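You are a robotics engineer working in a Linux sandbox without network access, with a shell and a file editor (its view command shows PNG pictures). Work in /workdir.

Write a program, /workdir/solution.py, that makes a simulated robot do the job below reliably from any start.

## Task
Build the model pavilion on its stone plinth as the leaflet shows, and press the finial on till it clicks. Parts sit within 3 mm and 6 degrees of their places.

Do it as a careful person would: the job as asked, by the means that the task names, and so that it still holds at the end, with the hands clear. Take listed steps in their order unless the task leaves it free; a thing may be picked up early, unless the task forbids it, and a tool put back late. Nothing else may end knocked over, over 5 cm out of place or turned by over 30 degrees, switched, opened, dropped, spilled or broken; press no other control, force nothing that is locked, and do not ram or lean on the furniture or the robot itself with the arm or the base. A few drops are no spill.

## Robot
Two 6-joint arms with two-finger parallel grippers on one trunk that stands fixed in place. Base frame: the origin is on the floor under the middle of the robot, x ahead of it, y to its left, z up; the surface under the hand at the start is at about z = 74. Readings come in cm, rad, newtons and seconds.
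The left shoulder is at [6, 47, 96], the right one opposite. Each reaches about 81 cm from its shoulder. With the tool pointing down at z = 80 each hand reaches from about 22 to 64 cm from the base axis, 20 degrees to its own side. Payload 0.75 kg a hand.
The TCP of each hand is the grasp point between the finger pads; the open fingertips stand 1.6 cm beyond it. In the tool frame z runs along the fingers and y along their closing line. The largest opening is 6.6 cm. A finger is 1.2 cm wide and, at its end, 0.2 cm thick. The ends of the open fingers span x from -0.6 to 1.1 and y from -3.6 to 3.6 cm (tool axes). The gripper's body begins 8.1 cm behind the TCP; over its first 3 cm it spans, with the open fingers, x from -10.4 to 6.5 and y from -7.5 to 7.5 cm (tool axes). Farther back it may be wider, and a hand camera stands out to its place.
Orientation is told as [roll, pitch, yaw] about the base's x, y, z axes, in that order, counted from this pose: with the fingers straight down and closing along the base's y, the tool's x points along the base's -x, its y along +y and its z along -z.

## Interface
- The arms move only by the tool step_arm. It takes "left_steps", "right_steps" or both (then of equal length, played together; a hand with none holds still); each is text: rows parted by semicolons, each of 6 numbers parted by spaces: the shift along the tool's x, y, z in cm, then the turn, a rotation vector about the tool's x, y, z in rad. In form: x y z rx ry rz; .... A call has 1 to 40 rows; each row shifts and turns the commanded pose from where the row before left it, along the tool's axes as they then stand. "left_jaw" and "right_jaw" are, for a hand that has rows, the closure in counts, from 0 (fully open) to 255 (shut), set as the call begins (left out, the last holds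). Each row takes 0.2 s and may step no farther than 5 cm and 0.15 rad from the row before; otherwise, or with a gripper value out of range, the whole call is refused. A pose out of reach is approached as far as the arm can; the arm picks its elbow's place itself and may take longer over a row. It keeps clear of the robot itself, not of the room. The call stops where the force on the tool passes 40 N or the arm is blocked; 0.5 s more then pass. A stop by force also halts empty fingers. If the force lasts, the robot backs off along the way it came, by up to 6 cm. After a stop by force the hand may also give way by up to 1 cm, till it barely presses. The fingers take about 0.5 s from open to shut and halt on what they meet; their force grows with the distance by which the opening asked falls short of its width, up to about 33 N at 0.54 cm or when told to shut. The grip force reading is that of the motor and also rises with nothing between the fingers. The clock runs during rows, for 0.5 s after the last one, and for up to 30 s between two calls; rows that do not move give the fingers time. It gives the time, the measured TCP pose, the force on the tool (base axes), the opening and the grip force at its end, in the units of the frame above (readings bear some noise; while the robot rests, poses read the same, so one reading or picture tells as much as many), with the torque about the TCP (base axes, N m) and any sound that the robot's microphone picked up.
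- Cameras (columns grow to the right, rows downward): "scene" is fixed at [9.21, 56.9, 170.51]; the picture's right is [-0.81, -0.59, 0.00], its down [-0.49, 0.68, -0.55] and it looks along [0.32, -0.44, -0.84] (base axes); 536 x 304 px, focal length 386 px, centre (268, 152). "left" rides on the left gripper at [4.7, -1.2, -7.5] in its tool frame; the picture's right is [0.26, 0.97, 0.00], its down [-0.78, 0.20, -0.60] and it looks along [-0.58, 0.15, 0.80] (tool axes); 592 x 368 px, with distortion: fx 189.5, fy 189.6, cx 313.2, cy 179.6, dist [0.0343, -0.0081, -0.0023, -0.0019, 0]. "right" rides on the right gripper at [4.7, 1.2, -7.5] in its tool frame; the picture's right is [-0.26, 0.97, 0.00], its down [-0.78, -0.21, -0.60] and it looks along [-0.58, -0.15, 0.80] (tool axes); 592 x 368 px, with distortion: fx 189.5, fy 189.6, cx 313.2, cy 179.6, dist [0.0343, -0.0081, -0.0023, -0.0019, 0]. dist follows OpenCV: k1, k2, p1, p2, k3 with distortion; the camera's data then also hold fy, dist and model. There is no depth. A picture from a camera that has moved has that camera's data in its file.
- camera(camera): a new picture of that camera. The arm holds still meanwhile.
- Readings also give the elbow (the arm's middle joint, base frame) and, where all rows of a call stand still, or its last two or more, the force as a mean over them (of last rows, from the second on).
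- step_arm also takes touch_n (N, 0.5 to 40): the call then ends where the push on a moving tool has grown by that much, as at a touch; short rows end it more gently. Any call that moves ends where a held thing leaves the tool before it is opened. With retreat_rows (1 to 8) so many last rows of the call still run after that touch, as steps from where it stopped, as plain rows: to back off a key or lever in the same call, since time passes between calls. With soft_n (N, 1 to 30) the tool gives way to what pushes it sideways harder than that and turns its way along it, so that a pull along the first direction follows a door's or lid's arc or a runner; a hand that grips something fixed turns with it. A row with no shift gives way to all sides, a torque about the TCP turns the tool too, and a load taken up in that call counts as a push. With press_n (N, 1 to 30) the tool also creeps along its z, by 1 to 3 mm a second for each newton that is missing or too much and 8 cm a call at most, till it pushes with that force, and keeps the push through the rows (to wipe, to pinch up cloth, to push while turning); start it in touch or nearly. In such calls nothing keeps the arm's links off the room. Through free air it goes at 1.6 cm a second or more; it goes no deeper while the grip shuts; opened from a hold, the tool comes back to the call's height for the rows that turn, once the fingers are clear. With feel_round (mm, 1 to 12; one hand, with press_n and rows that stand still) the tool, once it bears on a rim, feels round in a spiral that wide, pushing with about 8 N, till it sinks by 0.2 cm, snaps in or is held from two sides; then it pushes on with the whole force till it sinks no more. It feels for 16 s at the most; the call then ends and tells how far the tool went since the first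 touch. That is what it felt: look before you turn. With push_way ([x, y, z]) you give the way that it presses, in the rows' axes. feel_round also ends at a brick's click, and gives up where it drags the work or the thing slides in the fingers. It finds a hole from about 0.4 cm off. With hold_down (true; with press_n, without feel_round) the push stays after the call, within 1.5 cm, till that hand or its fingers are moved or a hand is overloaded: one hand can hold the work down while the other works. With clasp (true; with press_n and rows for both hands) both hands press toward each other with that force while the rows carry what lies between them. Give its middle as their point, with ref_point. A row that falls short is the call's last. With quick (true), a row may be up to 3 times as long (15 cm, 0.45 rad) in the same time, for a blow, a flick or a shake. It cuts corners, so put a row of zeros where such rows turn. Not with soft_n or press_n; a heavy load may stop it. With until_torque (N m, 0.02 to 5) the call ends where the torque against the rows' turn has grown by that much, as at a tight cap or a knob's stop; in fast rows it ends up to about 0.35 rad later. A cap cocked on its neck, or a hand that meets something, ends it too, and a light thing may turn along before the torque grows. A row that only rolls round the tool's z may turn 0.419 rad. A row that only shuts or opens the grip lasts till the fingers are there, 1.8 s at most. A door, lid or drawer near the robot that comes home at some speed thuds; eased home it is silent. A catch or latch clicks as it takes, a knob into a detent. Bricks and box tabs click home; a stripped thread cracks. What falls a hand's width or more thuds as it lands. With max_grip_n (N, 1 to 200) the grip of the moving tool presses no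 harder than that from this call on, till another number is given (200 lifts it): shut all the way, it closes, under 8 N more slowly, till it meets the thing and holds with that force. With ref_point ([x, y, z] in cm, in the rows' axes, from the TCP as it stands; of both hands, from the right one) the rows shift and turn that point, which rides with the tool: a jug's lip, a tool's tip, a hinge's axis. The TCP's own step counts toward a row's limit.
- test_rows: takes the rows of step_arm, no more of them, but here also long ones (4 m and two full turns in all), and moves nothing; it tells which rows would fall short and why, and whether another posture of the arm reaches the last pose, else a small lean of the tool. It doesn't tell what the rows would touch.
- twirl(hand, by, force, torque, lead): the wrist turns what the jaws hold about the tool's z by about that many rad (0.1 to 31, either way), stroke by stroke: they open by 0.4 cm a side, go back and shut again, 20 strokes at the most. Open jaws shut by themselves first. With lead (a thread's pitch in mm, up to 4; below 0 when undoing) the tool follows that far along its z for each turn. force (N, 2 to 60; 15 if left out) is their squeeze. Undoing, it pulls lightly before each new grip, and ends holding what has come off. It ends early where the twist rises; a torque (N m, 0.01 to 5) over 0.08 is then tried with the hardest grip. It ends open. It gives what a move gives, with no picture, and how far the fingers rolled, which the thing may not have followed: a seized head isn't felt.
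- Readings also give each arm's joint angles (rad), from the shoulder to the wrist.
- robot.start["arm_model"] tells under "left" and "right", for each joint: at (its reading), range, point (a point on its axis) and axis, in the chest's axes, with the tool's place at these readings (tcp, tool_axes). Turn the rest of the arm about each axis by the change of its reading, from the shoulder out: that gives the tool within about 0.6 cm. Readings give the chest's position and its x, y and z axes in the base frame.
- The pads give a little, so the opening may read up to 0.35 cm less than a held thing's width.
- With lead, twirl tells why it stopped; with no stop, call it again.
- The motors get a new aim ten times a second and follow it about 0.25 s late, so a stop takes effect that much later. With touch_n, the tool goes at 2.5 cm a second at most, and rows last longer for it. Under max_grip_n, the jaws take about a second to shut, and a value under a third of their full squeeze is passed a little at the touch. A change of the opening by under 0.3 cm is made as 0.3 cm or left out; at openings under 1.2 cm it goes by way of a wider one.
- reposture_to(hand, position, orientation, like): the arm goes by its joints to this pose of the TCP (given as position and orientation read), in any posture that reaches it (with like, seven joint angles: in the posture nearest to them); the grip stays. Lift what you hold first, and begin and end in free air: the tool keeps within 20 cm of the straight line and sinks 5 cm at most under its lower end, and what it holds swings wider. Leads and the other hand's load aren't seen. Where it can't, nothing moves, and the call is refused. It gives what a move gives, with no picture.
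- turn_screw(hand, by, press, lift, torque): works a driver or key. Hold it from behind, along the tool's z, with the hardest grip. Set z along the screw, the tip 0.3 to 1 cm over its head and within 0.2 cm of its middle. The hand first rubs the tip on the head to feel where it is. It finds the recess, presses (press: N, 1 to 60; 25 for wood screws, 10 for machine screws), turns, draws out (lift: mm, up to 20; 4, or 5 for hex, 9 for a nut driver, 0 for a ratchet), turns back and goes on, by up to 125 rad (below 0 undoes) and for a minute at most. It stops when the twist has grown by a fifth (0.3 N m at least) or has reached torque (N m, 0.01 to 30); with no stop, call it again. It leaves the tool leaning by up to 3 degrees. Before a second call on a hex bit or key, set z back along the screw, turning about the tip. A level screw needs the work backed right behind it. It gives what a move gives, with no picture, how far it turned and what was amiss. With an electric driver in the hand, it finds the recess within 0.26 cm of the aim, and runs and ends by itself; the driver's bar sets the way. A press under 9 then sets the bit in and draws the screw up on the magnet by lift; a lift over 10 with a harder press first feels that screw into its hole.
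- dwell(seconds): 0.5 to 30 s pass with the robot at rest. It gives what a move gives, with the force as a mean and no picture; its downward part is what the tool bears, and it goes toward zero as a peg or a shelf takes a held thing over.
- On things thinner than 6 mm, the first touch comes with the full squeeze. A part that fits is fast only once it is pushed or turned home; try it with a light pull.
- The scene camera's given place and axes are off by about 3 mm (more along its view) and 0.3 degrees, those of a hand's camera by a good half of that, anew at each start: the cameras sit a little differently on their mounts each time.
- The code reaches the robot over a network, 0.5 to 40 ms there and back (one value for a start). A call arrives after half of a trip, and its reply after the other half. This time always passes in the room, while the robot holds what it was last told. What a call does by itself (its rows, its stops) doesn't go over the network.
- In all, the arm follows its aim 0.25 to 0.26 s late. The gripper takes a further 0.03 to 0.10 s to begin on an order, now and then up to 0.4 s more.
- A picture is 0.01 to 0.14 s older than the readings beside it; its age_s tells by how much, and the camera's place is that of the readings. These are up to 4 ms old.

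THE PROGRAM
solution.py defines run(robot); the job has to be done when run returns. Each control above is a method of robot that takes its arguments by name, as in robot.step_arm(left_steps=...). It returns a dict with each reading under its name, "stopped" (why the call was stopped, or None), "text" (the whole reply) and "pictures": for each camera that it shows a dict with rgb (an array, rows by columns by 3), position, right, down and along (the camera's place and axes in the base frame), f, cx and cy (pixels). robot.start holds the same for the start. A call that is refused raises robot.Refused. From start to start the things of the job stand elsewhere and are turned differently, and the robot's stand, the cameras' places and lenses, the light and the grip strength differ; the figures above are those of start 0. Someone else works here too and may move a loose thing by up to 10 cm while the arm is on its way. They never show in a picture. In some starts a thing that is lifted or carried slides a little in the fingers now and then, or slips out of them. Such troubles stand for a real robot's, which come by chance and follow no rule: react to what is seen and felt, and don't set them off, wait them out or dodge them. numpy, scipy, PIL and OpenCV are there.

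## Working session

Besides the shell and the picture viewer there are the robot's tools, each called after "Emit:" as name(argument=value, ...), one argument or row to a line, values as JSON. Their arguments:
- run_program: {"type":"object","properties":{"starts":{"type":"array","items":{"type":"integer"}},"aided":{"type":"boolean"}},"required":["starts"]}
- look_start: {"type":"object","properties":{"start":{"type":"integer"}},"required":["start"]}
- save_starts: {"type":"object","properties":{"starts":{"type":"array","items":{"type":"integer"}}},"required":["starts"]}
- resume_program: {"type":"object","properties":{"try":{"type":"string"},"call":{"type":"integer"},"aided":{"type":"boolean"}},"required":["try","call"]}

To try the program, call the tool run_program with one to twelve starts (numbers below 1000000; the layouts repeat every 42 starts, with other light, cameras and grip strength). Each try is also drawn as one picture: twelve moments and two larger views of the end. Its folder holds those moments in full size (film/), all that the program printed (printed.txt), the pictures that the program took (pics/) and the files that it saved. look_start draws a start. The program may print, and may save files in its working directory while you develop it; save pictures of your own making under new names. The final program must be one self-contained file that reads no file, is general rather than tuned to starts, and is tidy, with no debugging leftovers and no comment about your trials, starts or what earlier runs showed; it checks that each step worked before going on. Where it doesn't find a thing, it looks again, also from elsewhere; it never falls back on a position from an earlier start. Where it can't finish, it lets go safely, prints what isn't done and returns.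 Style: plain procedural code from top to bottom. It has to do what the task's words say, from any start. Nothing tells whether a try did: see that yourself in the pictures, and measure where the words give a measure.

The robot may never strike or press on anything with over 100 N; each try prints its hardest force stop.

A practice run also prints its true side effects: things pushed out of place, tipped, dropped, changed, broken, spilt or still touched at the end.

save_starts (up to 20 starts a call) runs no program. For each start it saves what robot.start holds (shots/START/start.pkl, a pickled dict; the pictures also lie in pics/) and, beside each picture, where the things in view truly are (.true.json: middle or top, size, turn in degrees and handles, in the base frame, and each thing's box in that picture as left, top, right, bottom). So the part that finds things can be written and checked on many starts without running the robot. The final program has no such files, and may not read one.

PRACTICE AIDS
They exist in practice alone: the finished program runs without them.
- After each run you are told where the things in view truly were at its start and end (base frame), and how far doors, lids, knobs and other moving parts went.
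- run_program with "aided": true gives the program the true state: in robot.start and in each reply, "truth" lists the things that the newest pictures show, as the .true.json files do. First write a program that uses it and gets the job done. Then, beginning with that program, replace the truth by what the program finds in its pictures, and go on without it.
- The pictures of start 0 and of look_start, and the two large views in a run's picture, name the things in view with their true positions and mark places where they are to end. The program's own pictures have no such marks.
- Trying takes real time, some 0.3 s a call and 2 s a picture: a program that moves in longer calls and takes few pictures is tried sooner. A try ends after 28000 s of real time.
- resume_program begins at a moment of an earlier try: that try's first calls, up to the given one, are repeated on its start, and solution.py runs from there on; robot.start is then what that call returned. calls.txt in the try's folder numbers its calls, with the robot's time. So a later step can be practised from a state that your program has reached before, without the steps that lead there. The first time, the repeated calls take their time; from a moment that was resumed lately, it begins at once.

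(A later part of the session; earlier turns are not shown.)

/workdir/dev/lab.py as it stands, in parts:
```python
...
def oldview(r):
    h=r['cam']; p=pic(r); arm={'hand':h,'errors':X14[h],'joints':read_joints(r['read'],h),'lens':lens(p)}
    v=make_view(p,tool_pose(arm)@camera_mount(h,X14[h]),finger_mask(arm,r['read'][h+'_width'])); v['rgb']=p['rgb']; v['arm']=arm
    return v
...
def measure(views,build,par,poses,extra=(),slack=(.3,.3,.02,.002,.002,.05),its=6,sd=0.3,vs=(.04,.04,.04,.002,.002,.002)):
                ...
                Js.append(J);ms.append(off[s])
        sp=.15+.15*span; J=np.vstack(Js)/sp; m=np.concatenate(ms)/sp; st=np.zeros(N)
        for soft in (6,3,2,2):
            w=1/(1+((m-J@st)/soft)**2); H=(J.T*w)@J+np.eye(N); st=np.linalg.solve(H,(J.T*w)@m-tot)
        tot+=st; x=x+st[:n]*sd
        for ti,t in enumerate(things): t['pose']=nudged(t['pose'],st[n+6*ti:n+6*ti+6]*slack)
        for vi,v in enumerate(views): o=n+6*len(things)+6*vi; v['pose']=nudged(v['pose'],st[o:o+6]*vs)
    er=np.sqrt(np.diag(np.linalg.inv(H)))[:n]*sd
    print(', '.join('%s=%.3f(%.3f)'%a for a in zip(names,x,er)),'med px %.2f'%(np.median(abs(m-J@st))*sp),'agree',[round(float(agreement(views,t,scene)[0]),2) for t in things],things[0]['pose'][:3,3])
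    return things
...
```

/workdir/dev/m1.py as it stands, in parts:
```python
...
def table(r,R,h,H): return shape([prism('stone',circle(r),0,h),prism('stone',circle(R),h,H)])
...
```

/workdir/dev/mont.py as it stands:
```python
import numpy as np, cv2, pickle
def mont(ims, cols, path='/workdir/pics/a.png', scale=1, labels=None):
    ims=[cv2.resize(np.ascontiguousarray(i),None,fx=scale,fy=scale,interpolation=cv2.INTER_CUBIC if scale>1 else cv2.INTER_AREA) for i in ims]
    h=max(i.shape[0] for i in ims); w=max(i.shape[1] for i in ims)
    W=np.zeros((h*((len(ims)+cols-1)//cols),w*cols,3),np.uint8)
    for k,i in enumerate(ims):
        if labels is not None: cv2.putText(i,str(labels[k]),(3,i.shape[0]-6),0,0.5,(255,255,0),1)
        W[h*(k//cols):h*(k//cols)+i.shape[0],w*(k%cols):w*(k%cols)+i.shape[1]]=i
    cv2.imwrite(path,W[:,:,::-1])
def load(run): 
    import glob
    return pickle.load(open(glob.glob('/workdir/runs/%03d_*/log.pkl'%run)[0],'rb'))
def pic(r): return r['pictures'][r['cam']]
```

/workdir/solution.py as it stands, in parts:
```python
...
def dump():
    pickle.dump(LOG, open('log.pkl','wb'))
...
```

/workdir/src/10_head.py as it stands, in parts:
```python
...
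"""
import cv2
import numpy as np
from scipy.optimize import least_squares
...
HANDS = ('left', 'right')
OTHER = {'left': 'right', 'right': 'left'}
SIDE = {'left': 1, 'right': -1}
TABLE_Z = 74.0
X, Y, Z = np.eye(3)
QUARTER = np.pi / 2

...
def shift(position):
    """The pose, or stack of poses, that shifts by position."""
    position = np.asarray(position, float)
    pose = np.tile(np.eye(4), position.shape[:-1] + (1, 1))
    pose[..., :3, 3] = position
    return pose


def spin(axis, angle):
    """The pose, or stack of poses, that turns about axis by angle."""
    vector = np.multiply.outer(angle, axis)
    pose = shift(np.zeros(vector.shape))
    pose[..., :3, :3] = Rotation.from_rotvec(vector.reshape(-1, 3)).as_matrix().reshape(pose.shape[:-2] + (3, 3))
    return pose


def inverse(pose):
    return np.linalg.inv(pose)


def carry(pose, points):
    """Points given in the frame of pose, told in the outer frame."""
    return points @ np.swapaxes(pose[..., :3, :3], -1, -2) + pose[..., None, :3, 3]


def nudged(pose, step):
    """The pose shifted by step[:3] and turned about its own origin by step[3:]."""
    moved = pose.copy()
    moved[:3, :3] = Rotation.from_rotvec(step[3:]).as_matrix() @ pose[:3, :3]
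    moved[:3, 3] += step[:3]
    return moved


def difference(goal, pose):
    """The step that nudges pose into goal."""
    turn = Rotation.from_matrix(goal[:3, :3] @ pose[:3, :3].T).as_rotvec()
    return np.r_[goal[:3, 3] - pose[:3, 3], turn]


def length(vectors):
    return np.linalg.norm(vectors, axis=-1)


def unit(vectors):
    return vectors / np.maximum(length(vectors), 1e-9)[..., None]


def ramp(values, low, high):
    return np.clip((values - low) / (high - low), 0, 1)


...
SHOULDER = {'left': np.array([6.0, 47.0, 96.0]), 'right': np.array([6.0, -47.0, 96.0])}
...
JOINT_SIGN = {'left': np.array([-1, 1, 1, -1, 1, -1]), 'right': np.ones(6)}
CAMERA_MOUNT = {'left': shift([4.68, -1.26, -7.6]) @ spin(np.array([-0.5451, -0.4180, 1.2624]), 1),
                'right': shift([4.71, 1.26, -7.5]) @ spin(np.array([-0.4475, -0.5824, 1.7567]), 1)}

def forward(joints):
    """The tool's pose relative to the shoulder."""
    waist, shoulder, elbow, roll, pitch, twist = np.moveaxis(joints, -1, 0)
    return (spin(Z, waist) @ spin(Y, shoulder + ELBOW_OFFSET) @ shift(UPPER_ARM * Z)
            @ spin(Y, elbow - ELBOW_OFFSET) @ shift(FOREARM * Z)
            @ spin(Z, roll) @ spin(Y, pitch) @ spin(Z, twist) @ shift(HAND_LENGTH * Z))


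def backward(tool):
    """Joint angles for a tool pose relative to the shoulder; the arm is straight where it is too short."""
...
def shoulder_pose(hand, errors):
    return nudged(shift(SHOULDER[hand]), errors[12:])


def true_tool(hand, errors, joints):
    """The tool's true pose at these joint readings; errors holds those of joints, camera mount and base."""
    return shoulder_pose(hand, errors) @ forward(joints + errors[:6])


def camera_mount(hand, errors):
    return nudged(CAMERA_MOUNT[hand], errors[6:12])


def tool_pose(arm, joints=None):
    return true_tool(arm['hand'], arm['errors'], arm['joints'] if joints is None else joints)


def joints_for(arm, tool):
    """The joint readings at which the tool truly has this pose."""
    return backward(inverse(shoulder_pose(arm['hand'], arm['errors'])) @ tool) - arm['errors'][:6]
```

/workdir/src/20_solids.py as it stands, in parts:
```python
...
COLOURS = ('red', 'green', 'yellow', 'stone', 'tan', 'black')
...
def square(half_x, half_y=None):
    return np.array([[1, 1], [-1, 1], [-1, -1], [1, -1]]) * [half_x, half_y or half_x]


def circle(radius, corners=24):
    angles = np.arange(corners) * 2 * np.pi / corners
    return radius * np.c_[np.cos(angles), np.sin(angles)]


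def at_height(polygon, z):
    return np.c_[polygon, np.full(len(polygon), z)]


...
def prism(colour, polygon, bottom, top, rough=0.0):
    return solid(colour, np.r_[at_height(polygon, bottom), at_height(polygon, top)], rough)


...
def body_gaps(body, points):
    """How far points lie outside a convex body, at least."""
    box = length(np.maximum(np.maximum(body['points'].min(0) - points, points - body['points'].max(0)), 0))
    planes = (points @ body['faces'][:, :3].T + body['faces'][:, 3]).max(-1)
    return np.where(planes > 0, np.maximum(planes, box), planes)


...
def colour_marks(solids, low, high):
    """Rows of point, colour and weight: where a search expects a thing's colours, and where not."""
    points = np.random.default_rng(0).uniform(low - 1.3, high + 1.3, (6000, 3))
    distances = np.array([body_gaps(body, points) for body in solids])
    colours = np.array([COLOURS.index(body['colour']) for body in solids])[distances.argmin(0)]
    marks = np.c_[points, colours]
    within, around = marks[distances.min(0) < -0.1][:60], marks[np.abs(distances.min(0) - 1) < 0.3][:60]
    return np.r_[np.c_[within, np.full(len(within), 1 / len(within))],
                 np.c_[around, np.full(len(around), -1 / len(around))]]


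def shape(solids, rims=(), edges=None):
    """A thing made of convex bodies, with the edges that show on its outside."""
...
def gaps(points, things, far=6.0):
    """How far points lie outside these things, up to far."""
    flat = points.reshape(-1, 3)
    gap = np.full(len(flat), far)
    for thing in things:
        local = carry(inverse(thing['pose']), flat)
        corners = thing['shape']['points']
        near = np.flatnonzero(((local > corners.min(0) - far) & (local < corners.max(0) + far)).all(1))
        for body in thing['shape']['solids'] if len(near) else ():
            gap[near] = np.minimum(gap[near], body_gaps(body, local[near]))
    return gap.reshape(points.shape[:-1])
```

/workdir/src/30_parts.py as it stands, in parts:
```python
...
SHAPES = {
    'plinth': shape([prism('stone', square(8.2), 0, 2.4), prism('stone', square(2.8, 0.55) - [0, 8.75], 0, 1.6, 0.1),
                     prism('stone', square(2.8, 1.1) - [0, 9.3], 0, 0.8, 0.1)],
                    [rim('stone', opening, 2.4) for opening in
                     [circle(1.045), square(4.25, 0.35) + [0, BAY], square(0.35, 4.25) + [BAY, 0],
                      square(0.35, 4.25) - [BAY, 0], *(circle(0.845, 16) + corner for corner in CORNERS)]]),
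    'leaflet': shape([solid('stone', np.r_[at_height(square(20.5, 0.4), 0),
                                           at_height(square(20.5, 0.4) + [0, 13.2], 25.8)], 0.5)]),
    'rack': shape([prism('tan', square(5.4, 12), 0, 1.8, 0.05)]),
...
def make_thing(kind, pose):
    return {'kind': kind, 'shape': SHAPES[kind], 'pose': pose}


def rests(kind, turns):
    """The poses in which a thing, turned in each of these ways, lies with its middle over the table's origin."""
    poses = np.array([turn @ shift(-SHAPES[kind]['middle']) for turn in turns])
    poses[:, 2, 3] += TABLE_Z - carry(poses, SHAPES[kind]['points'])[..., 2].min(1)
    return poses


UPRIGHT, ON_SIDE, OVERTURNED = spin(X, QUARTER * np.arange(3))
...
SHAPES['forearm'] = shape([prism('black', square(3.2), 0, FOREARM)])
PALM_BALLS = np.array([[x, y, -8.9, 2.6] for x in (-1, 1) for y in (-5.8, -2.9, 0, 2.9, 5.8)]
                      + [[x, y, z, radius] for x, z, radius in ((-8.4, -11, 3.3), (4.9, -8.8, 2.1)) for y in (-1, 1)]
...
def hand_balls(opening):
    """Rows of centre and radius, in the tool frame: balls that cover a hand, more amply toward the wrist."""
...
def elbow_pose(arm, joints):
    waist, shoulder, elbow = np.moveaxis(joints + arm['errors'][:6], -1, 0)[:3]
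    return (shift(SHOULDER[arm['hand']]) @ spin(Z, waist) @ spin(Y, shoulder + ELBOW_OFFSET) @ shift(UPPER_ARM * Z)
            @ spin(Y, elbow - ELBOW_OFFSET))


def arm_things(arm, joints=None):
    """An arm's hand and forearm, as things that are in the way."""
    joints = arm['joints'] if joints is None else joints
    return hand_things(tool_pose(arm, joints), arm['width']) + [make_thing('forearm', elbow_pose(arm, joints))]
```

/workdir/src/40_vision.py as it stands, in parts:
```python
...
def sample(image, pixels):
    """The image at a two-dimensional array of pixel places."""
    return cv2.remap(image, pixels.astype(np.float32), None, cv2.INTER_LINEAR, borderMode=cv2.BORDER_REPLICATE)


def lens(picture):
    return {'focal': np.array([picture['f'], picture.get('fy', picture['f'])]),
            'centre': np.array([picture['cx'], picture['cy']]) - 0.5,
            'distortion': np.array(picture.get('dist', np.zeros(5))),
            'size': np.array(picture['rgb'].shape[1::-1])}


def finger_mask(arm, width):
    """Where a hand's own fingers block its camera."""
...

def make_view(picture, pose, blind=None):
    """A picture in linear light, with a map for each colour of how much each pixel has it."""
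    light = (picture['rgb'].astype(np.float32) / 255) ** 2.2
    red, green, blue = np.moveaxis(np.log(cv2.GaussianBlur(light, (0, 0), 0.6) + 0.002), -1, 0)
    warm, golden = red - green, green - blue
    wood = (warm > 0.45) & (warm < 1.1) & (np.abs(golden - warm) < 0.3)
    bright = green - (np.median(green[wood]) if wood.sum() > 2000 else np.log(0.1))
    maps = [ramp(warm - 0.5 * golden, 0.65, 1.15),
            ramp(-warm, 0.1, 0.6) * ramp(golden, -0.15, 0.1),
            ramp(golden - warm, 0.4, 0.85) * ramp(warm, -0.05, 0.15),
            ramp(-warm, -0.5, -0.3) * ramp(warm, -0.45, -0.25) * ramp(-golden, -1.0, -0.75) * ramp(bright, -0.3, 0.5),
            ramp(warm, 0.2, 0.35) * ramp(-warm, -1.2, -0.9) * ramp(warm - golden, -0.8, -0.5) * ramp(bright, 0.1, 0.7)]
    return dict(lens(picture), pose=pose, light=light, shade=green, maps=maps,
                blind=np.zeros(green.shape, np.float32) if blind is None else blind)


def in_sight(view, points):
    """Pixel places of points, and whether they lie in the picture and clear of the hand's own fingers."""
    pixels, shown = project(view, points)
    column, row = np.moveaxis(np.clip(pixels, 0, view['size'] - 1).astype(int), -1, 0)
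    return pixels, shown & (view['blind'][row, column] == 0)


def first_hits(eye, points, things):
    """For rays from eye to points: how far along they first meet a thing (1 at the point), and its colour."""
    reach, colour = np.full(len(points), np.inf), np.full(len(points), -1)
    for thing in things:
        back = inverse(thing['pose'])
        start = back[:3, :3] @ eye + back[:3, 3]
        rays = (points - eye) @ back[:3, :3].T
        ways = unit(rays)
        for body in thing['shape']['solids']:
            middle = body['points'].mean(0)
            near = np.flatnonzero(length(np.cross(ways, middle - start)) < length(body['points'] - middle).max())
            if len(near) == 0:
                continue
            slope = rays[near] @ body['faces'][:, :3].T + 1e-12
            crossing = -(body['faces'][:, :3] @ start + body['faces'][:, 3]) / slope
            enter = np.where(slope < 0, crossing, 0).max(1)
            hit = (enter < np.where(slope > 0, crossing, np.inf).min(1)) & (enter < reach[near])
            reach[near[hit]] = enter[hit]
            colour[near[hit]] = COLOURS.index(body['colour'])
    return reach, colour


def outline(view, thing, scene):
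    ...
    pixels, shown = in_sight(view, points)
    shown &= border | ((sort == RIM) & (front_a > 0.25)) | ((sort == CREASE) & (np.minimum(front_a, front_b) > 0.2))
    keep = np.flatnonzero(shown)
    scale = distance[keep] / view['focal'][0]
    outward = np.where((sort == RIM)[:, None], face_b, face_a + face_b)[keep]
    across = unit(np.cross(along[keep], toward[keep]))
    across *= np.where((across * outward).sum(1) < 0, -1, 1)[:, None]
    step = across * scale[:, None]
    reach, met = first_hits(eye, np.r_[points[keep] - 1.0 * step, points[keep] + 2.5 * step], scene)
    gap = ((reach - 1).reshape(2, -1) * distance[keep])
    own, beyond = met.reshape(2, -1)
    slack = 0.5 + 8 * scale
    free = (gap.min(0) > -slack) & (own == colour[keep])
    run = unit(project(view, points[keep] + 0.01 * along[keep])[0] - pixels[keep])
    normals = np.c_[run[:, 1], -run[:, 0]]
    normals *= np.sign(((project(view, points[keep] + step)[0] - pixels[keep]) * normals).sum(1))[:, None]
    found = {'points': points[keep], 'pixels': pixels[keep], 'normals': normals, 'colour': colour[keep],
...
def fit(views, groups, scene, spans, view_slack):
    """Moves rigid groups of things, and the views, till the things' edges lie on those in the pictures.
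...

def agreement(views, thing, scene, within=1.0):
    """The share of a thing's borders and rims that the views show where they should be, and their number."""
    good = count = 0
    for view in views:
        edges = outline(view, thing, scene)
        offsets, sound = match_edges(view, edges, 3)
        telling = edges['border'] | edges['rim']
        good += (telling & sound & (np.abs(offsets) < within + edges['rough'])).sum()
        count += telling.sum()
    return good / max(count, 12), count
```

View /workdir/pics/a.png

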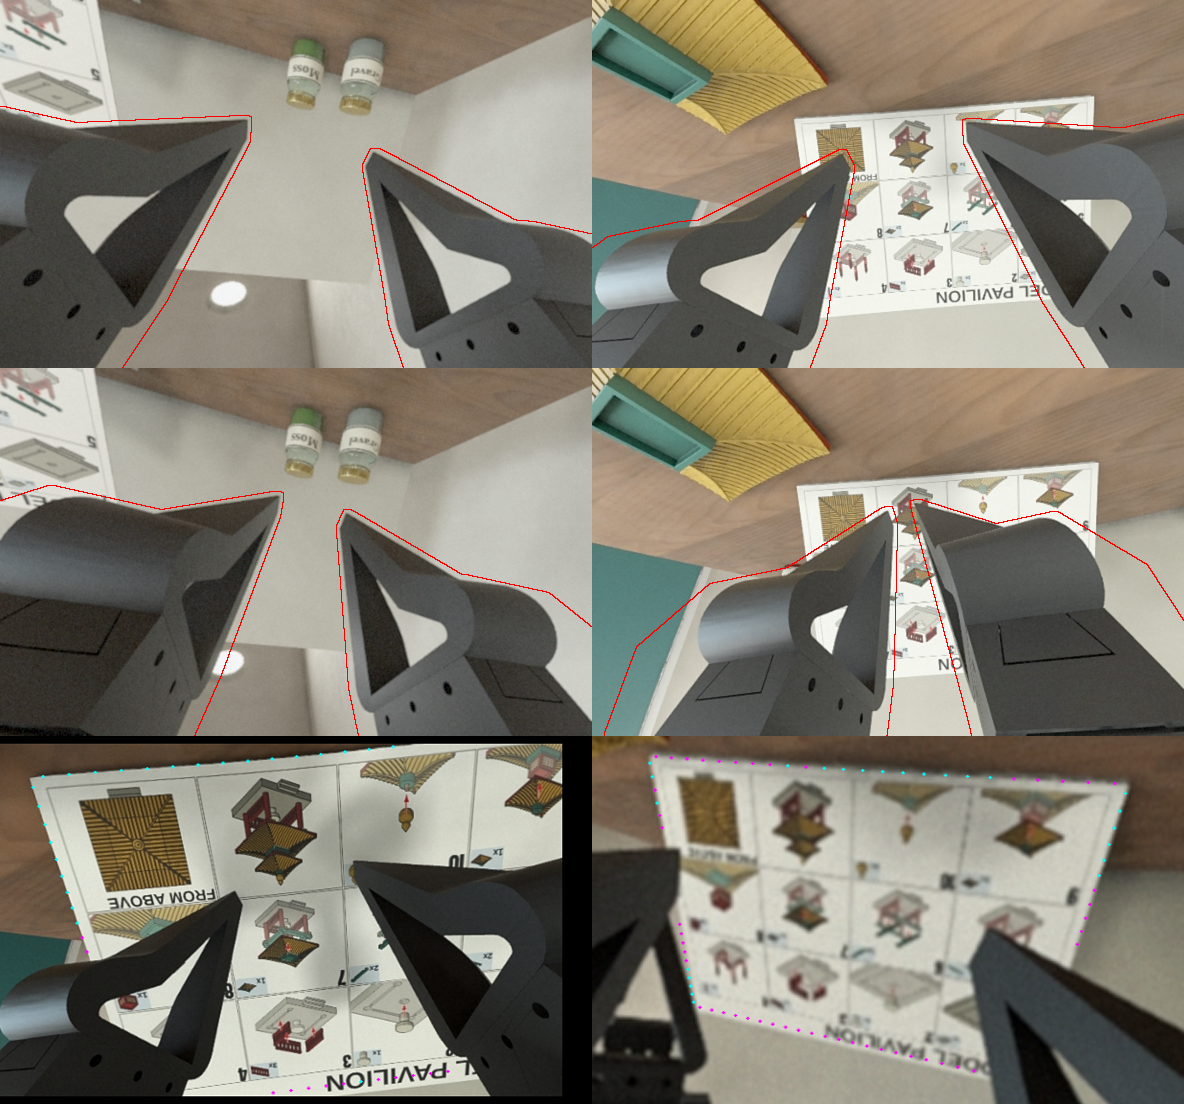

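```bash
cd /workdir && python3 - <<'E'
s=open('src/30_parts.py').read()
s=s.replace("""np.r_[at_height(square(20.5, 0.4), 0),
                                           at_height(square(20.5, 0.4) + [0, 13.2], 25.8)], 0.5)""","""np.r_[at_height(square(21.2, 0.4), 0),
                                           at_height(square(21.2, 0.4) + [0, 14.7], 25.7)], 0.5)""")
open('src/30_parts.py','w').write(s)
s=open('src/40_vision.py').read()
a=s.index("    for thing in things:\n        back = inverse");b=s.index("    return reach, colour")
s=s[:a]+'''    ways = unit(points - eye)
    for thing in things:
        middle = middle_of(thing) - eye
        near = np.flatnonzero(middle @ middle - np.maximum(ways @ middle, 0) ** 2 < thing['shape']['radius'] ** 2)
        if len(near) == 0:
            continue
        start = (eye - thing['pose'][:3, 3]) @ thing['pose'][:3, :3]
        rays = (points[near] - eye) @ thing['pose'][:3, :3]
        for body in thing['shape']['solids']:
            slope = rays @ body['faces'][:, :3].T + 1e-12
            crossing = -(body['faces'][:, :3] @ start + body['faces'][:, 3]) / slope
            enter = np.where(slope < 0, crossing, 0).max(1)
            hit = (enter < np.where(slope > 0, crossing, np.inf).min(1)) & (enter < reach[near])
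            reach[near[hit]] = enter[hit]
            colour[near[hit]] = COLOURS.index(body['colour'])
'''+s[b:]
open('src/40_vision.py','w').write(s)
s=open('src/30_parts.py').read()
s=s.replace('''def rests(kind''','''def middle_of(thing):
    return thing['pose'][:3, :3] @ thing['shape']['middle'] + thing['pose'][:3, 3]


def without(things, *left_out):
    return [thing for thing in things if not any(thing is other for other in left_out)]


def rests(kind''')
s=s.replace('''PALM_BALLS =''','''SHAPES['room'] = shape([prism('black', square(120), 0, TABLE_Z), prism('black', square(20, 62) - [3, 0], 0, 82),
                        *(prism('black', circle(7, 8) + place[:2], 82, 100) for place in SHOULDER.values())])
ROOM = make_thing('room', np.eye(4))
PALM_BALLS =''')
open('src/30_parts.py','w').write(s)
E
cat > src/50_motion.py <<'E'
# ---------------------------------------------------------------- moving

LOWEST = np.array([-1.9, -1.5, 0.5, -2.85, 0.3, -2.9])
HIGHEST = np.array([1.9, 1.19, 2.9, 2.85, 2.1, 2.9])
EASY_MARGIN = np.array([0.3, 0.3, 0.7, 1.0, 0.4, 0.5])
DRAWN_IN = np.array([0.0, -0.35, 1.75, 0.0, 1.45, 0.0])


def strain(joints):
    """How near postures are to the joints' limits; infinite beyond them."""
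    margin = np.minimum(joints - LOWEST, HIGHEST - joints)
    return np.where(margin.min(-1) < 0, np.inf, (ramp(-margin, -EASY_MARGIN, 0) ** 2).sum(-1))


def other_arm(world, arm):
    return world['arms'][OTHER[arm['hand']]]


def surroundings(world, arm):
    """All that an arm and what it holds may meet."""
    return [ROOM] + without(world['things'], arm['held']) + arm_things(other_arm(world, arm))


def hand_room(tools, opening, things, far=5.0):
    balls = hand_balls(opening)
    return np.minimum((gaps(carry(tools, balls[:, :3]), things, far + balls[:, 3]) - balls[:, 3]).min(-1), far)


def arm_room(arm, joints, things, far=5.0):
    """The least gap between things and an arm with its load, for a stack of postures."""
    tools = tool_pose(arm, joints)
    forearm = carry(elbow_pose(arm, joints), np.outer([10, 18, 25], Z))
    room = np.minimum(hand_room(tools, arm['width'], things, far), gaps(forearm, things, far + 4).min(-1) - 4)
    if arm['held']:
        room = np.minimum(room, gaps(carry(tools @ arm['grip'], arm['held']['shape']['probes']), things, far).min(-1))
    return room


def take_readings(world, reply):
    for hand, arm in world['arms'].items():
        pose = shift(reply[hand + '_position'] - SHOULDER[hand])
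        pose[:3, :3] = Rotation.from_euler('xyz', reply[hand + '_orientation']).as_matrix() * [-1, 1, -1]
        arm.update(joints=backward(pose), width=reply[hand + '_width'], force=np.array(reply[hand + '_ft_force']),
                   angles=reply[hand + '_joint angles'])
        if arm['held']:
            arm['held']['pose'] = tool_pose(arm) @ arm['grip']


def play(world, arm, poses, still=1, opening=None, **options):
    """Sends an arm's command through poses, told relative to its shoulder; tells whether all rows ran."""
    hand, poses = arm['hand'], list(poses) or [arm['command']]
    poses += poses[-1:] * still
    if opening is not None:
        options[hand + '_jaw'] = int(np.clip(255 * (1 - opening / WIDE_OPEN), 0, 255))
    for first in range(0, len(poses), 40):
        rows = []
        for pose in poses[first:first + 40]:
            step = difference(inverse(arm['command']) @ pose, np.eye(4))
            row = np.r_[step[:3].round(2), step[3:].round(3)]
            arm['command'] = arm['command'] @ nudged(np.eye(4), row)
            rows.append(' '.join(f'{value:.3f}' for value in row))
        reply = world['robot'].step_arm(**{hand + '_steps': '; '.join(rows)}, **options)
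        take_readings(world, reply)
        world['heard'] += [sound for sound in ('click', 'thud') if sound in reply['text']]
        if reply['stopped'] or 'approached as far as' in reply['text']:
            arm['command'], arm['adrift'] = forward(arm['joints']), True
            return False
    return True


def anchor(world, arm):
    """After a call that ended early, makes the commanded pose known again."""
    pose = shift(SHOULDER[arm['hand']]) @ forward(arm['joints'])
    orientation = Rotation.from_matrix(pose[:3, :3] * [-1, 1, -1]).as_euler('xyz')
    try:
        reply = world['robot'].reposture_to(hand=arm['hand'], position=pose[:3, 3].tolist(),
                                            orientation=orientation.tolist(), like=arm['angles'])
    except world['robot'].Refused:
        return
    arm['command'], arm['adrift'] = forward(arm['joints']), False
    take_readings(world, reply)


def path_through(postures, ease=True):
    """Postures along straight lines between these, spaced so that each makes one row."""
    fine = np.vstack([np.linspace(a, b, 30) for a, b in zip(postures, postures[1:])])
    tools = forward(fine)
    turns = Rotation.from_matrix(tools[:, :3, :3])
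    effort = np.max([length(np.diff(tools[:, :3, 3], axis=0)) / 4, (turns[1:] * turns[:-1].inv()).magnitude() / 0.135,
                     np.abs(np.diff(fine, axis=0)).max(1) / 0.16], 0)
    done = np.r_[0, np.cumsum(effort + 1e-9)]
    count = int(done[-1]) + 1 + 3 * ease
    paces = np.minimum(np.minimum(np.arange(count), np.arange(count)[::-1]) + 1, 3 if ease else 1)
    marks = done[-1] * np.cumsum(paces) / paces.sum()
    return np.stack([np.interp(marks, done, joint) for joint in fine.T], 1)


def drawn_in(joints, share):
    return joints + share * (DRAWN_IN - joints) * [0, 1, 1, 0, 0, 0]


def route(arm, goal, things):
    """The best way to a posture, drawing the arm in as far as needed, and by how much it lacks room."""
    ends = np.array([arm['joints'], goal])
    end_room, end_places = arm_room(arm, ends, things, 3), tool_pose(arm, ends)[:, :3, 3]
    best = None, np.inf
    for first, last in sorted(itertools.product((0, 0.15, 0.35, 0.65, 1), repeat=2), key=sum):
        postures = [ends[0], drawn_in(ends[0], first), drawn_in(goal, last), goal]
        path = path_through(postures)
        away = length(tool_pose(arm, path)[:, None, :3, 3] - end_places)
        wanted = np.minimum(3, (end_room - 0.3 + 0.15 * away).min(1))
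        lack = (wanted - arm_room(arm, path, things, 3)).max()
        if lack < best[1]:
            best = postures, lack
        if lack <= 0:
            break
    return best


def travel(world, arm, goal, opening=None):
    """Moves an arm by its joints to a posture; the other arm makes way if it has to."""
    other = other_arm(world, arm)
    if arm['adrift']:
        anchor(world, arm)
    postures, lack = route(arm, goal, surroundings(world, arm))
    crowded = arm_room(arm, path_through(postures), arm_things(other)).min() < 2
    if (lack > 0 or crowded) and not other['held'] and not other['fixed']:
        arm['fixed'] = True
        park(world, other)
        arm['fixed'] = False
        postures, lack = route(arm, goal, surroundings(world, arm))
    if lack > 2:
        return False
    arm['drift'] = np.eye(4)
    return play(world, arm, forward(path_through([backward(arm['command'])] + postures[1:])), 2, opening)


def park(world, arm):
    if np.abs(arm['joints'] - DRAWN_IN).max() > 0.1:
        travel(world, arm, DRAWN_IN)


def look(world, arm):
    """A new view from a hand's camera."""
    hand = arm['hand']
    picture = world['robot'].camera(camera=hand)['pictures'][hand]
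    view = make_view(picture, tool_pose(arm) @ camera_mount(hand, arm['errors']), finger_mask(arm, arm['width']))
    return dict(view, hand=hand, joints=arm['joints'], blockers=arm_things(other_arm(world, arm)))


def vantages(world, arm, target, near, far, things):
    """Postures, clear of things, from which a hand's camera sees target at a distance between near and far."""
    draw = world['random'].uniform([-2, 0, -2.2, -0.5, -0.6, near], [2, 1.6, 2.2, 0.5, -0.35, far], (1200, 6))
    heading, tilt, twist, across, down, distance = draw.T
    toward = target - SHOULDER[arm['hand']]
    tools = spin(Z, np.arctan2(toward[1], toward[0]) + heading) @ spin(Y, np.pi - tilt) @ spin(Z, twist)
    rays = unit(np.c_[across, down, np.ones(len(draw))]) * distance[:, None]
    tools[:, :3, 3] = target - carry(tools @ CAMERA_MOUNT[arm['hand']], rays[:, None])[:, 0]
    joints = joints_for(arm, tools)
    joints = joints[strain(joints) < 1.2]
    return joints[arm_room(arm, joints, things, 3) > 2.5]


E
cat > src/60_search.py <<'E'
# ---------------------------------------------------------------- finding things

CELL = 0.5
WORKTOP = np.array([[14, -68, TABLE_Z + 0.25], [84, 64, TABLE_Z + 12]])
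ERROR_SPREAD = np.repeat([0.03, 0.03, 0.17, 0.003, 0.5, 0.01], 3)
VIEW_SLACK = np.repeat([0.08, 0.003], 3)
ON_TABLE = np.diag([1, 1, 0, 0, 0, 0.15])
YAWS = spin(Z, np.radians(np.arange(0, 360, 7.5)))


def colour_volume(views, bounds):
    """For a grid of points: how much of each colour the views show there, on the whole."""
    axes = [np.arange(low, high, CELL) for low, high in bounds.T]
    points = np.stack(np.meshgrid(*axes, indexing='ij'), -1)
    sheet = points.reshape(len(points), -1, 3)
    total, weights = 0, 0.1
    for view in views:
        pixels, shown = in_sight(view, sheet)
        weight = (shown * 1500 / ((sheet - view['pose'][:3, 3]) ** 2 + 100).sum(-1)).astype(np.float32)
        total = total + np.stack([sample(colour_map, pixels) for colour_map in view['maps']]) * weight
        weights = weights + weight
    return {'values': (total / weights).reshape((-1,) + points.shape[:3]), 'low': bounds[0]}


def proposals(volume, kind, turns, known, count):
    """The poses on the table, clear of known things, in which a kind best matches the colours."""
    values, marks = volume['values'], SHAPES[kind]['marks']
    strides = np.array(values.strides) // values.itemsize
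    main = np.bincount(marks[:, 3].astype(int)).argmax()
    seeds = np.argwhere(values[main, :, :, :8].max(2) > 0.15)
    poses = (YAWS[:, None] @ rests(kind, turns)).reshape(-1, 4, 4)
    scores = []
    for pose in poses:
        cells = ((carry(pose, marks[:, :3]) - volume['low'] * Z) / CELL).round()
        within = (cells[:, 2] >= 0) & (cells[:, 2] < values.shape[3])
        weights = marks[within, 4] / np.where(marks[within, 4] > 0, (marks[within, 4] > 0).sum(),
                                              (marks[within, 4] < 0).sum())
        offsets = np.c_[marks[:, 3], cells][within].astype(int) @ strides
        scores.append(values.take((seeds @ strides[1:3])[:, None] + offsets, mode='clip') @ weights)
    turn, score = np.argmax(scores, 0), np.max(scores, 0)
    found = []
    while len(found) < count and score.max(initial=0) > 0.08:
        best = score.argmax()
        pose = shift(np.r_[volume['low'][:2] + seeds[best] * CELL, 0]) @ poses[turn[best]]
        if (gaps(carry(pose, marks[marks[:, 4] > 0, :3]), known) < 0.2).mean() < 0.15:
            found.append(pose)
        score[length(seeds - seeds[best]) * CELL < 2] = 0
    return found


def nearest_views(views, thing, count=4):
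    def worth(view):
        shown = in_sight(view, carry(thing['pose'], thing['shape']['probes']))[1].mean()
        return shown / length(middle_of(thing) - view['pose'][:3, 3])
    return [dict(view) for view in sorted(views, key=worth, reverse=True)[:count]]


def look_alikes(kind):
    """Turns, about its middle, after which a kind looks nearly the same."""
    middle = shift(SHAPES[kind]['middle'])
    turns = {'plinth': spin(Z, QUARTER * np.arange(4)), 'beam': [UPRIGHT, OVERTURNED]}.get(kind, [UPRIGHT])
    return middle @ turns @ inverse(middle)


def best_match(views, kind, poses, known, slack=ON_TABLE):
    """Fits a kind from each of these poses; gives the thing that agrees best with the views, and how well."""
    best = None, 0.0
    for pose in poses:
        for turn in look_alikes(kind):
            thing = make_thing(kind, pose @ turn)
            near = nearest_views(views, thing)
            fit(near, [([thing], slack)], known + [thing], (7, 5, 3, 2), VIEW_SLACK)
            share = agreement(near, thing, known + [thing])
            if share > best[1]:
                best = thing, share
        if best[1] > 0.6:
            break
    return best


def calibrate(world, views, things, slack, view_slack):
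    """Fits the errors of both arms, so that their readings tell where the views were truly taken."""
    information = fit(views, [([thing], slack) for thing in things], things, (4, 3, 2), view_slack)
    count = 6 * len(things)
    scale = np.tile(view_slack, len(views))
    prior = np.r_[np.ones(count), np.full(len(scale), 1e-3)]
    doubt = inverse(information + np.diag(prior))[count:, count:] * np.outer(scale, scale)
    weight = np.linalg.cholesky(inverse(4 * doubt + np.diag(np.tile(VIEW_SLACK / 4, len(views)) ** 2))).T

    def cameras(scaled):
        errors = dict(zip(HANDS, scaled.reshape(2, -1) * ERROR_SPREAD))
        return [true_tool(view['hand'], errors[view['hand']], view['joints'])
                @ camera_mount(view['hand'], errors[view['hand']]) for view in views]

    def misses(scaled):
        steps = [difference(view['pose'], camera) for view, camera in zip(views, cameras(scaled))]
        return np.r_[scaled, weight @ np.concatenate(steps)]

    start = np.concatenate([world['arms'][hand]['errors'] / ERROR_SPREAD for hand in HANDS])
    scaled = least_squares(misses, start, loss='soft_l1', f_scale=3, max_nfev=8).x
    for hand, part in zip(HANDS, scaled.reshape(2, -1)):
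        world['arms'][hand]['errors'] = part * ERROR_SPREAD
    for view, camera in zip(views, cameras(scaled)):
        view['pose'] = camera


def plinth_in(view, bounds):
    """The plinth as one view shows it, whatever is amiss with the view's pose; None if it is not plainly there."""
    poses = proposals(colour_volume([view], np.minimum(bounds, [np.inf, np.inf, TABLE_Z + 3])), 'plinth', [UPRIGHT], [], 2)
    best = None, 0.65
    for pose in poses:
        for turn in look_alikes('plinth'):
            plinth = make_thing('plinth', pose @ turn)
            fit([view], [([plinth], np.diag([2, 2, 2, 0.06, 0.06, 0.15]))], [plinth], (14, 10, 7, 5, 3, 2), np.zeros(6))
            share = agreement([view], plinth, [plinth], least=220)
            if share > best[1]:
                best = plinth, share
        if best[0]:
            break
    return best[0]


def overview(world, arm, turn=0.0):
    """Views from high up over an arm's half of the table."""
    views = []
    inward = -SIDE[arm['hand']]
    for heading, reach, tilt, twist in ((0.75, 48, 0.1, -1.5), (0.65, 50, 0.35, 0), (0.55, 54, 0.2, 1.4), (0.05, 42, 0, 1.5),
                                        (0.1, 34, -0.1, -1.3)):
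        tool = (shift(SHOULDER[arm['hand']]) @ spin(Z, inward * (heading + turn)) @ shift([reach, 0, 9])
                @ spin(Y, np.pi - tilt) @ spin(Z, inward * twist))
        joints = joints_for(arm, tool)
        if arm_room(arm, joints, [ROOM] + world['things']) > 2 and travel(world, arm, joints, WIDE_OPEN):
            views.append(look(world, arm))
    return views


E
python3 - <<'E'
s=open('/workdir/src/10_head.py').read()
s=s.replace("import cv2\n","import itertools\n\nimport cv2\n").replace("TABLE_Z = 74.0\n","TABLE_Z = 74.0\nWIDE_OPEN = 6.6\n")
s=s.replace("    return true_tool(arm['hand'], arm['errors'], arm['joints'] if joints is None else joints)","    return arm['drift'] @ true_tool(arm['hand'], arm['errors'], arm['joints'] if joints is None else joints)")
s=s.replace("backward(inverse(shoulder_pose(arm['hand'], arm['errors'])) @ tool)","backward(inverse(arm['drift'] @ shoulder_pose(arm['hand'], arm['errors'])) @ tool)")
a=s.index("    vector = np.multiply.outer"); b=s.index("def inverse")
s=s[:a]+'''    cross = np.zeros((4, 4))
    cross[[2, 0, 1], [1, 2, 0]] = axis
    cross = cross - cross.T
    angle = np.asarray(angle, float)[..., None, None]
    return np.eye(4) + np.sin(angle) * cross + (1 - np.cos(angle)) * (cross @ cross)


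'''+s[b:]
s=s.replace("""shift([4.68, -1.26, -7.6]) @ spin(np.array([-0.5451, -0.4180, 1.2624]), 1)""","nudged(np.eye(4), [4.68, -1.26, -7.6, -0.5451, -0.4180, 1.2624])")
s=s.replace("""shift([4.71, 1.26, -7.5]) @ spin(np.array([-0.4475, -0.5824, 1.7567]), 1)""","nudged(np.eye(4), [4.71, 1.26, -7.5, -0.4475, -0.5824, 1.7567])")
open('/workdir/src/10_head.py','w').write(s)
s=open('/workdir/src/20_solids.py').read()
s=s.replace('''    return np.r_[np.c_[within, np.full(len(within), 1 / len(within))],
                 np.c_[around, np.full(len(around), -1 / len(around))]]''','''    return np.c_[np.r_[within, around], np.repeat([1, -1], [len(within), len(around)])]''')
s=s.replace("marks[distances.min(0) < -0.1][:60], marks[np.abs(distances.min(0) - 1) < 0.3][:60]","marks[distances.min(0) < -0.1][:80], marks[np.abs(distances.min(0) - 1) < 0.3][:100]")
s=s.replace("Rows of point, colour and weight","Rows of point, colour and sign")
s=s.replace('''    gap = np.full(len(flat), far)
    for thing in things:
        local = carry(inverse(thing['pose']), flat)
        corners = thing['shape']['points']
        near = np.flatnonzero(((local > corners.min(0) - far) & (local < corners.max(0) + far)).all(1))
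        for body in thing['shape']['solids'] if len(near) else ():
            gap[near] = np.minimum(gap[near], body_gaps(body, local[near]))
''','''    gap = (np.zeros(points.shape[:-1]) + far).ravel()
    squares = (flat ** 2).sum(1)
    for thing in things:
        middle = middle_of(thing)
        near = np.flatnonzero(squares - 2 * flat @ middle + middle @ middle < (gap + thing['shape']['radius']) ** 2)
        local = (flat[near] - thing['pose'][:3, 3]) @ thing['pose'][:3, :3]
        for body in thing['shape']['solids'] if len(near) else ():
            gap[near] = np.minimum(gap[near], body_gaps(body, local))
''')
open('/workdir/src/20_solids.py','w').write(s)
s=open('/workdir/src/40_vision.py').read()
s=s.replace("points[keep] + 2.5 * step], scene)","points[keep] + 2.5 * step], scene + view['blockers'])")
s=s.replace('''def agreement(views, thing, scene, within=1.0):
    """The share of a thing's borders and rims that the views show where they should be, and their number."""''','''def agreement(views, thing, scene, least=12):
    """The share of a thing's borders and rims that the views show where they should be, of least samples or more."""''')
s=s.replace("< within + edges","< 1 + edges").replace("return good / max(count, 12), count","return good / max(count, least)")
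s=s.replace("def make_view(picture, pose, blind=None):","def make_view(picture, pose, blind):").replace("""light=light, shade=green, maps=maps,
                blind=np.zeros(green.shape, np.float32) if blind is None else blind)""","light=light, maps=maps, blind=blind)")
open('/workdir/src/40_vision.py','w').write(s)
s=open('/workdir/dev/lab.py').read()
s=s.replace("'lens':lens(p)}","'lens':lens(p),'drift':np.eye(4)}").replace("v['arm']=arm","v['arm']=arm; v['blockers']=[]").replace("agreement(views,t,scene)[0]","agreement(views,t,scene)")
open('/workdir/dev/lab.py','w').write(s)
E
cat > src/90_run.py <<'E'
# ---------------------------------------------------------------- the job

def make_world(robot):
    arms = {hand: {'hand': hand, 'errors': np.zeros(18), 'drift': np.eye(4), 'held': None, 'grip': None,
                   'adrift': False, 'fixed': False, 'lens': lens(robot.start['pictures'][hand])} for hand in HANDS}
    world = {'robot': robot, 'arms': arms, 'things': [], 'heard': [], 'random': np.random.default_rng(0)}
    take_readings(world, robot.start)
    for arm in arms.values():
        arm['command'] = forward(arm['joints'])
    return world


E
cat > dev/tail.py <<'E'


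# ================= development harness
import pickle as _pk, time as _time, traceback as _tb, copy as _copy, zlib as _zl, base64 as _b64
_LOG=[]; _W=[None]; _N=[0]
def _strip(o,memo=None):
    memo={} if memo is None else memo
    if id(o) in memo: return memo[id(o)]
    if isinstance(o,dict):
        d=memo[id(o)]={}
        for k,v in o.items():
            if k not in ('shape','robot','light','maps','blind'): d[k]=_strip(v,memo)
        return d
    if isinstance(o,(list,tuple)): return type(o)(_strip(v,memo) for v in o)
    return _copy.deepcopy(o)
def _dress(o,seen=None):
    seen=set() if seen is None else seen
    if id(o) in seen: return o
    if isinstance(o,dict):
        seen.add(id(o))
        for v in list(o.values()): _dress(v,seen)
        if 'kind' in o and 'pose' in o: o['shape']=SHAPES[o['kind']]
    elif isinstance(o,(list,tuple)):
        for v in o: _dress(v,seen)
    return o
def note(*a):
    _LOG.append({'op':'note','n':_N[0],'text':' '.join(np.array2string(np.asarray(x),precision=3,suppress_small=True,max_line_width=200) if isinstance(x,(np.ndarray,float,np.floating)) else str(x) for x in a)})
class _Spy:
    def __init__(s,r): s.r=r; s.start=r.start; s.Refused=r.Refused
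    def __getattr__(s,name):
        def f(**kw):
            _N[0]+=1; e={'op':name,'kw':kw,'n':_N[0],'cpu':_time.process_time()}; _LOG.append(e)
            r=getattr(s.r,name)(**kw); e['reply']=q=dict(r)
            if r.get('pictures'): q['pictures']={k:dict(p,rgb=cv2.imencode('.png',p['rgb'])[1]) for k,p in r['pictures'].items()}
            w=_W[0]
            if w:
                if name=='camera': e['world']=_strip(w)
                e['cmd']={h:a['command'].copy() for h,a in w['arms'].items()}
            return r
        return f
_mk=make_world
def make_world(robot):
    _W[0]=_mk(robot); return _W[0]
def _brief(x):
    if isinstance(x,dict): return x.get('kind') and '%s@%s'%(x['kind'],x['pose'][:3,3].round(1) if 'pose' in x else '') or x.get('hand') or ('' if 'arms' in x else '{}')
    if isinstance(x,tuple): return '('+' '.join(_brief(v) for v in x)+')'
    if isinstance(x,(float,np.floating)): return '%.2f'%x
    if isinstance(x,np.ndarray): return str(x.round(2)) if x.size<7 else '.'
    if isinstance(x,list): return '[%d]'%len(x)
    return str(x)
def _trace(name,snap=False):
    f=globals().get(name)
    if f is None: return
    def g(*a,**k):
        if snap and _W[0]: _LOG.append({'op':'snap','name':name,'n':_N[0],'state':_strip((_W[0],a[1:]))})
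        n=_N[0]; t=_time.process_time(); r=f(*a,**k); note('%s[%d]'%(name,n),*[_brief(x) for x in a],'->',_brief(r),'%.1fs'%(_time.process_time()-t)); return r
    globals()[name]=g
def _resume(robot,blob):
    w,a=_dress(_pk.loads(_zl.decompress(_b64.b64decode(blob)))); w['robot']=robot; _W[0]=w; return w,a
_run=globals().get('run')
def run(robot):
    t=_time.time()
    try: (globals().get('trial') or _run)(_Spy(robot))
    except Exception: _tb.print_exc(); note(_tb.format_exc())
    if _W[0]: _LOG.append({'op':'snap','name':'end','n':_N[0],'state':_strip((_W[0],()))})
    print('calls',_N[0],'pictures',sum(e['op']=='camera' for e in _LOG),'cpu %.0f real %.0f'%(_time.process_time(),_time.time()-t))
    _pk.dump(_LOG,open('log.pkl','wb'))
E
cat > dev/build.sh <<'E'
#!/bin/bash
# build.sh [extra files]: development build; build.sh final: clean build
cd /workdir
if [ "$1" = final ]; then cat src/[0-9]*.py | sed -e :a -e '/^\n*$/{$d;N;ba' -e '}' > solution.py; else cat src/[0-9]*.py dev/tail.py "$@" > solution.py; fi
python3 -c "exec(open('solution.py').read())" && wc -l solution.py
E
chmod +x dev/build.sh
cat > dev/x1.py <<'E'
def trial(robot):
    world=make_world(robot); L,R=world['arms']['left'],world['arms']['right']
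    # keep-out near the robot's body
    for y in (-5,-30,-47):
      for z in (75.5,79,83):
        out=[]
        for yaw,tilt in ((0,0),(90,0),(170,0),(0,-25),(0,30)):
            T=shift(np.array([34,y,z])-SHOULDER['right'])@spin(Z,np.radians(yaw))@spin(Y,np.pi-np.radians(tilt))
            P=[R['command']]+[shift(-X*k*.5)@T for k in range(38)]
            t=robot.test_rows(right_steps='; '.join(' '.join('%.3f'%v for v in difference(inverse(a)@b,np.eye(4))) for a,b in zip(P,P[1:])))
            note(y,z,yaw,tilt,t['text'][:230])
    for arm in (R,L):
        overview(world,arm)
        note(arm['hand'],backward(arm['command'])-arm['joints'])
    anchor(world,L); note(backward(L['command'])-L['joints'])
E
dev/build.sh dev/x1.py
```

```text
957 solution.py
```

Emit:
run_program(
  starts=[14],
)

```text
start 14: the program ran to its end; ended at 54 s after 68 calls; force stops 0; side effects: none; picture: runs/012_start14/film.png
truly, at the start (base frame, cm): stone plinth middle [39.3, -9.1, 75.2], turned 55.0 degrees; pavilion column middle [32.5, 28.8, 80.2], turned -86.0 degrees; pavilion column middle [32.9, 23.2, 80.2], turned -86.0 degrees; pavilion column middle [26.9, 28.4, 80.2], turned -86.0 degrees; pavilion column middle [27.3, 22.8, 80.2], turned -86.0 degrees; pavilion railing middle [30.5, 17.8, 77.1], turned 4.0 degrees; pavilion railing middle [30.8, 13.3, 77.1], turned 4.0 degrees; pavilion railing middle [31.2, 8.8, 77.1], turned 4.0 degrees; model table middle [61.7, 19.3, 75.9], turned 143.0 degrees; pavilion beam middle [36.2, 38.4, 74.7], turned -43.0 degrees; pavilion beam middle [39.9, 13.7, 74.7], turned -96.0 degrees; pavilion beam middle [46.4, 22.1, 74.7], turned -108.0 degrees; pavilion beam middle [55.6, 19.7, 74.7], turned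 -84.0 degrees; large pavilion roof middle [44.9, -33.4, 76.6], turned -88.0 degrees; pavilion lantern middle [22.8, -44.3, 75.9], turned 4.0 degrees; small pavilion roof middle [24.5, -34.1, 76.7], turned -79.0 degrees
truly, at the end (base frame, cm): stone plinth middle [39.3, -9.1, 75.2], turned 55.0 degrees; pavilion column middle [32.5, 28.8, 80.2], turned -86.0 degrees; pavilion column middle [32.9, 23.2, 80.2], turned -86.0 degrees; pavilion column middle [26.9, 28.4, 80.2], turned -86.0 degrees; pavilion column middle [27.3, 22.8, 80.2], turned -86.0 degrees; pavilion railing middle [30.5, 17.8, 77.1], turned 4.0 degrees; pavilion railing middle [30.8, 13.3, 77.1], turned 4.0 degrees; pavilion railing middle [31.2, 8.8, 77.1], turned 4.0 degrees; model table middle [61.7, 19.3, 75.9], turned 143.0 degrees; pavilion beam middle [36.2, 38.4, 74.7], turned -43.0 degrees; pavilion beam middle [39.9, 13.7, 74.7], turned -96.0 degrees; pavilion beam middle [46.4, 22.1, 74.7], turned -108.0 degrees; pavilion beam middle [55.6, 19.7, 74.7], turned -84.0 degrees; large pavilion roof middle [44.9, -33.4, 76.6], turned -88.0 degrees; pavilion lantern middle [22.8, -44.3, 75.9], turned 4.0 degrees; small pavilion roof middle [24.5, -34.1, 76.7], turned -79.0 degrees
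calls 68 pictures 10 cpu 4 real 37
```

```bash
cd /workdir/dev && cat >> lab.py <<'E'

def dress(o,seen=None):
    seen=set() if seen is None else seen
    if id(o) in seen: return o
    if isinstance(o,dict):
        seen.add(id(o))
        for v in list(o.values()): dress(v,seen)
        if 'kind' in o and 'pose' in o: o['shape']=SHAPES[o['kind']]
    elif isinstance(o,(list,tuple)):
        for v in o: dress(v,seen)
    return o
def log(run,start='*'):
    return pickle.load(open(glob.glob('/workdir/runs/%03d_start%s/log.pkl'%(run,start))[0],'rb'))
def rgb_of(e): return cv2.imdecode(e['reply']['pictures'][e['kw']['camera']]['rgb'],1)
def view_of(e,world=None):
    w=dress(e['world']); h=e['kw']['camera']; p=dict(e['reply']['pictures'][h],rgb=rgb_of(e))
    if world:
        for k in HANDS: w['arms'][k]['errors']=world['arms'][k]['errors']
    class R:
        def camera(s,camera): return {'pictures':{h:p}}
    v=look(dict(w,robot=R()),w['arms'][h]); v['rgb']=p['rgb']; v['n']=e['n']; return v
def shots(L): return [e for e in L if e['op']=='camera']
def notes(L,a=0,b=1e9):
    for e in L:
        if e['op']=='note' and a<=e['n']<=b: print(e['n'],e['text'])
def note(*a): print(*a)
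E
cat > t.py <<'E'
from lab import *
import re
L=log(12); N=[e['text'] for e in L if e['op']=='note']
print(N[0]); print(N[1]); print(N[-3:])
T=[e for e in L if e['op']=='test_rows']
print({k:str(v)[:300] for k,v in T[0]['reply'].items()})
for i,n in enumerate(N[:-3]):
    m=re.search(r'rows? (\d+)',n); print(' '.join(n.split()[:4]), 'x=%.1f'%(34-.5*(int(m.group(1))-1)) if m else '-', 'B' if 'body' in T[i]['reply']['text'] else '',end=' | ' if i%5<4 else '\n')
mont([rgb_of(e) for e in shots(L)],3,scale=.8)
E
python3 t.py
```

```text
-5 75.5 0 0 right hand would fall short: row 24, 25, 26, 27, 28, 29, 30, 31, 32, 33, 34, 35, 36, 37, 38 (row 24: the arm would meet the robot's body; short by 0.6 cm and 0.0 rad; no clear posture reaches the last pose from here)
-5 75.5 90 0 right hand would fall short: row 23, 24, 25, 26, 27, 28, 29, 30, 31, 32, 33, 34, 35, 36, 37, 38 (row 23: the arm would meet the robot's body; short by 0.6 cm and 0.0 rad; no clear posture reaches the last pose from here)
['right [ 0.014 -0.011 -0.005 -0.018  0.004 -0.003]', 'left [-0.008 -0.009  0.002  0.009  0.004  0.004]', '[ 0.    -0.005  0.001 -0.001 -0.     0.   ]']
{'stopped': 'None', 'text': "right hand would fall short: row 24, 25, 26, 27, 28, 29, 30, 31, 32, 33, 34, 35, 36, 37, 38 (row 24: the arm would meet the robot's body; short by 0.6 cm and 0.0 rad; no clear posture reaches the last pose from here)", 'right hand would fall short': "row 24, 25, 26, 27, 28, 29, 30, 31, 32, 33, 34, 35, 36, 37, 38 (row 24: the arm would meet the robot's body; short by 0.6 cm and 0.0 rad; no clear posture reaches the last pose from here)", 'pictures': '{}'}
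-5 75.5 0 0 x=22.5 B | -5 75.5 90 0 x=23.0 B | -5 75.5 170 0 x=20.5 B | -5 75.5 0 -25 x=18.0 B | -5 75.5 0 30 x=26.5 B
-5 79 0 0 x=19.0 B | -5 79 90 0 x=22.5 B | -5 79 170 0 x=20.0 B | -5 79 0 -25 x=18.5 B | -5 79 0 30 x=26.0 B
-5 83 0 0 x=18.0 B | -5 83 90 0 x=21.0 B | -5 83 170 0 x=18.5 B | -5 83 0 -25 x=18.5 B | -5 83 0 30 x=18.0 B
-30 75.5 0 0 x=23.0 B | -30 75.5 90 0 x=24.5 B | -30 75.5 170 0 x=20.5 B | -30 75.5 0 -25 x=17.5 B | -30 75.5 0 30 x=26.5 B
-30 79 0 0 x=19.5 B | -30 79 90 0 x=23.0 B | -30 79 170 0 x=20.5 B | -30 79 0 -25 x=18.5 B | -30 79 0 30 x=27.0 B
-30 83 0 0 x=18.5 B | -30 83 90 0 x=21.5 B | -30 83 170 0 x=18.5 B | -30 83 0 -25 x=18.5 B | -30 83 0 30 x=18.5 B
-47 75.5 0 0 x=23.0 B | -47 75.5 90 0 x=24.5 B | -47 75.5 170 0 x=27.5 B | -47 75.5 0 -25 x=18.5 B | -47 75.5 0 30 x=34.0 
-47 79 0 0 x=22.5 B | -47 79 90 0 x=23.5 B | -47 79 170 0 x=26.0 B | -47 79 0 -25 x=18.5 B | -47 79 0 30 x=34.0 
-47 83 0 0 x=20.0 B | -47 83 90 0 x=22.0 B | -47 83 170 0 x=22.5 B | -47 83 0 -25 x=18.5 B | -47 83 0 30 x=26.0 
```

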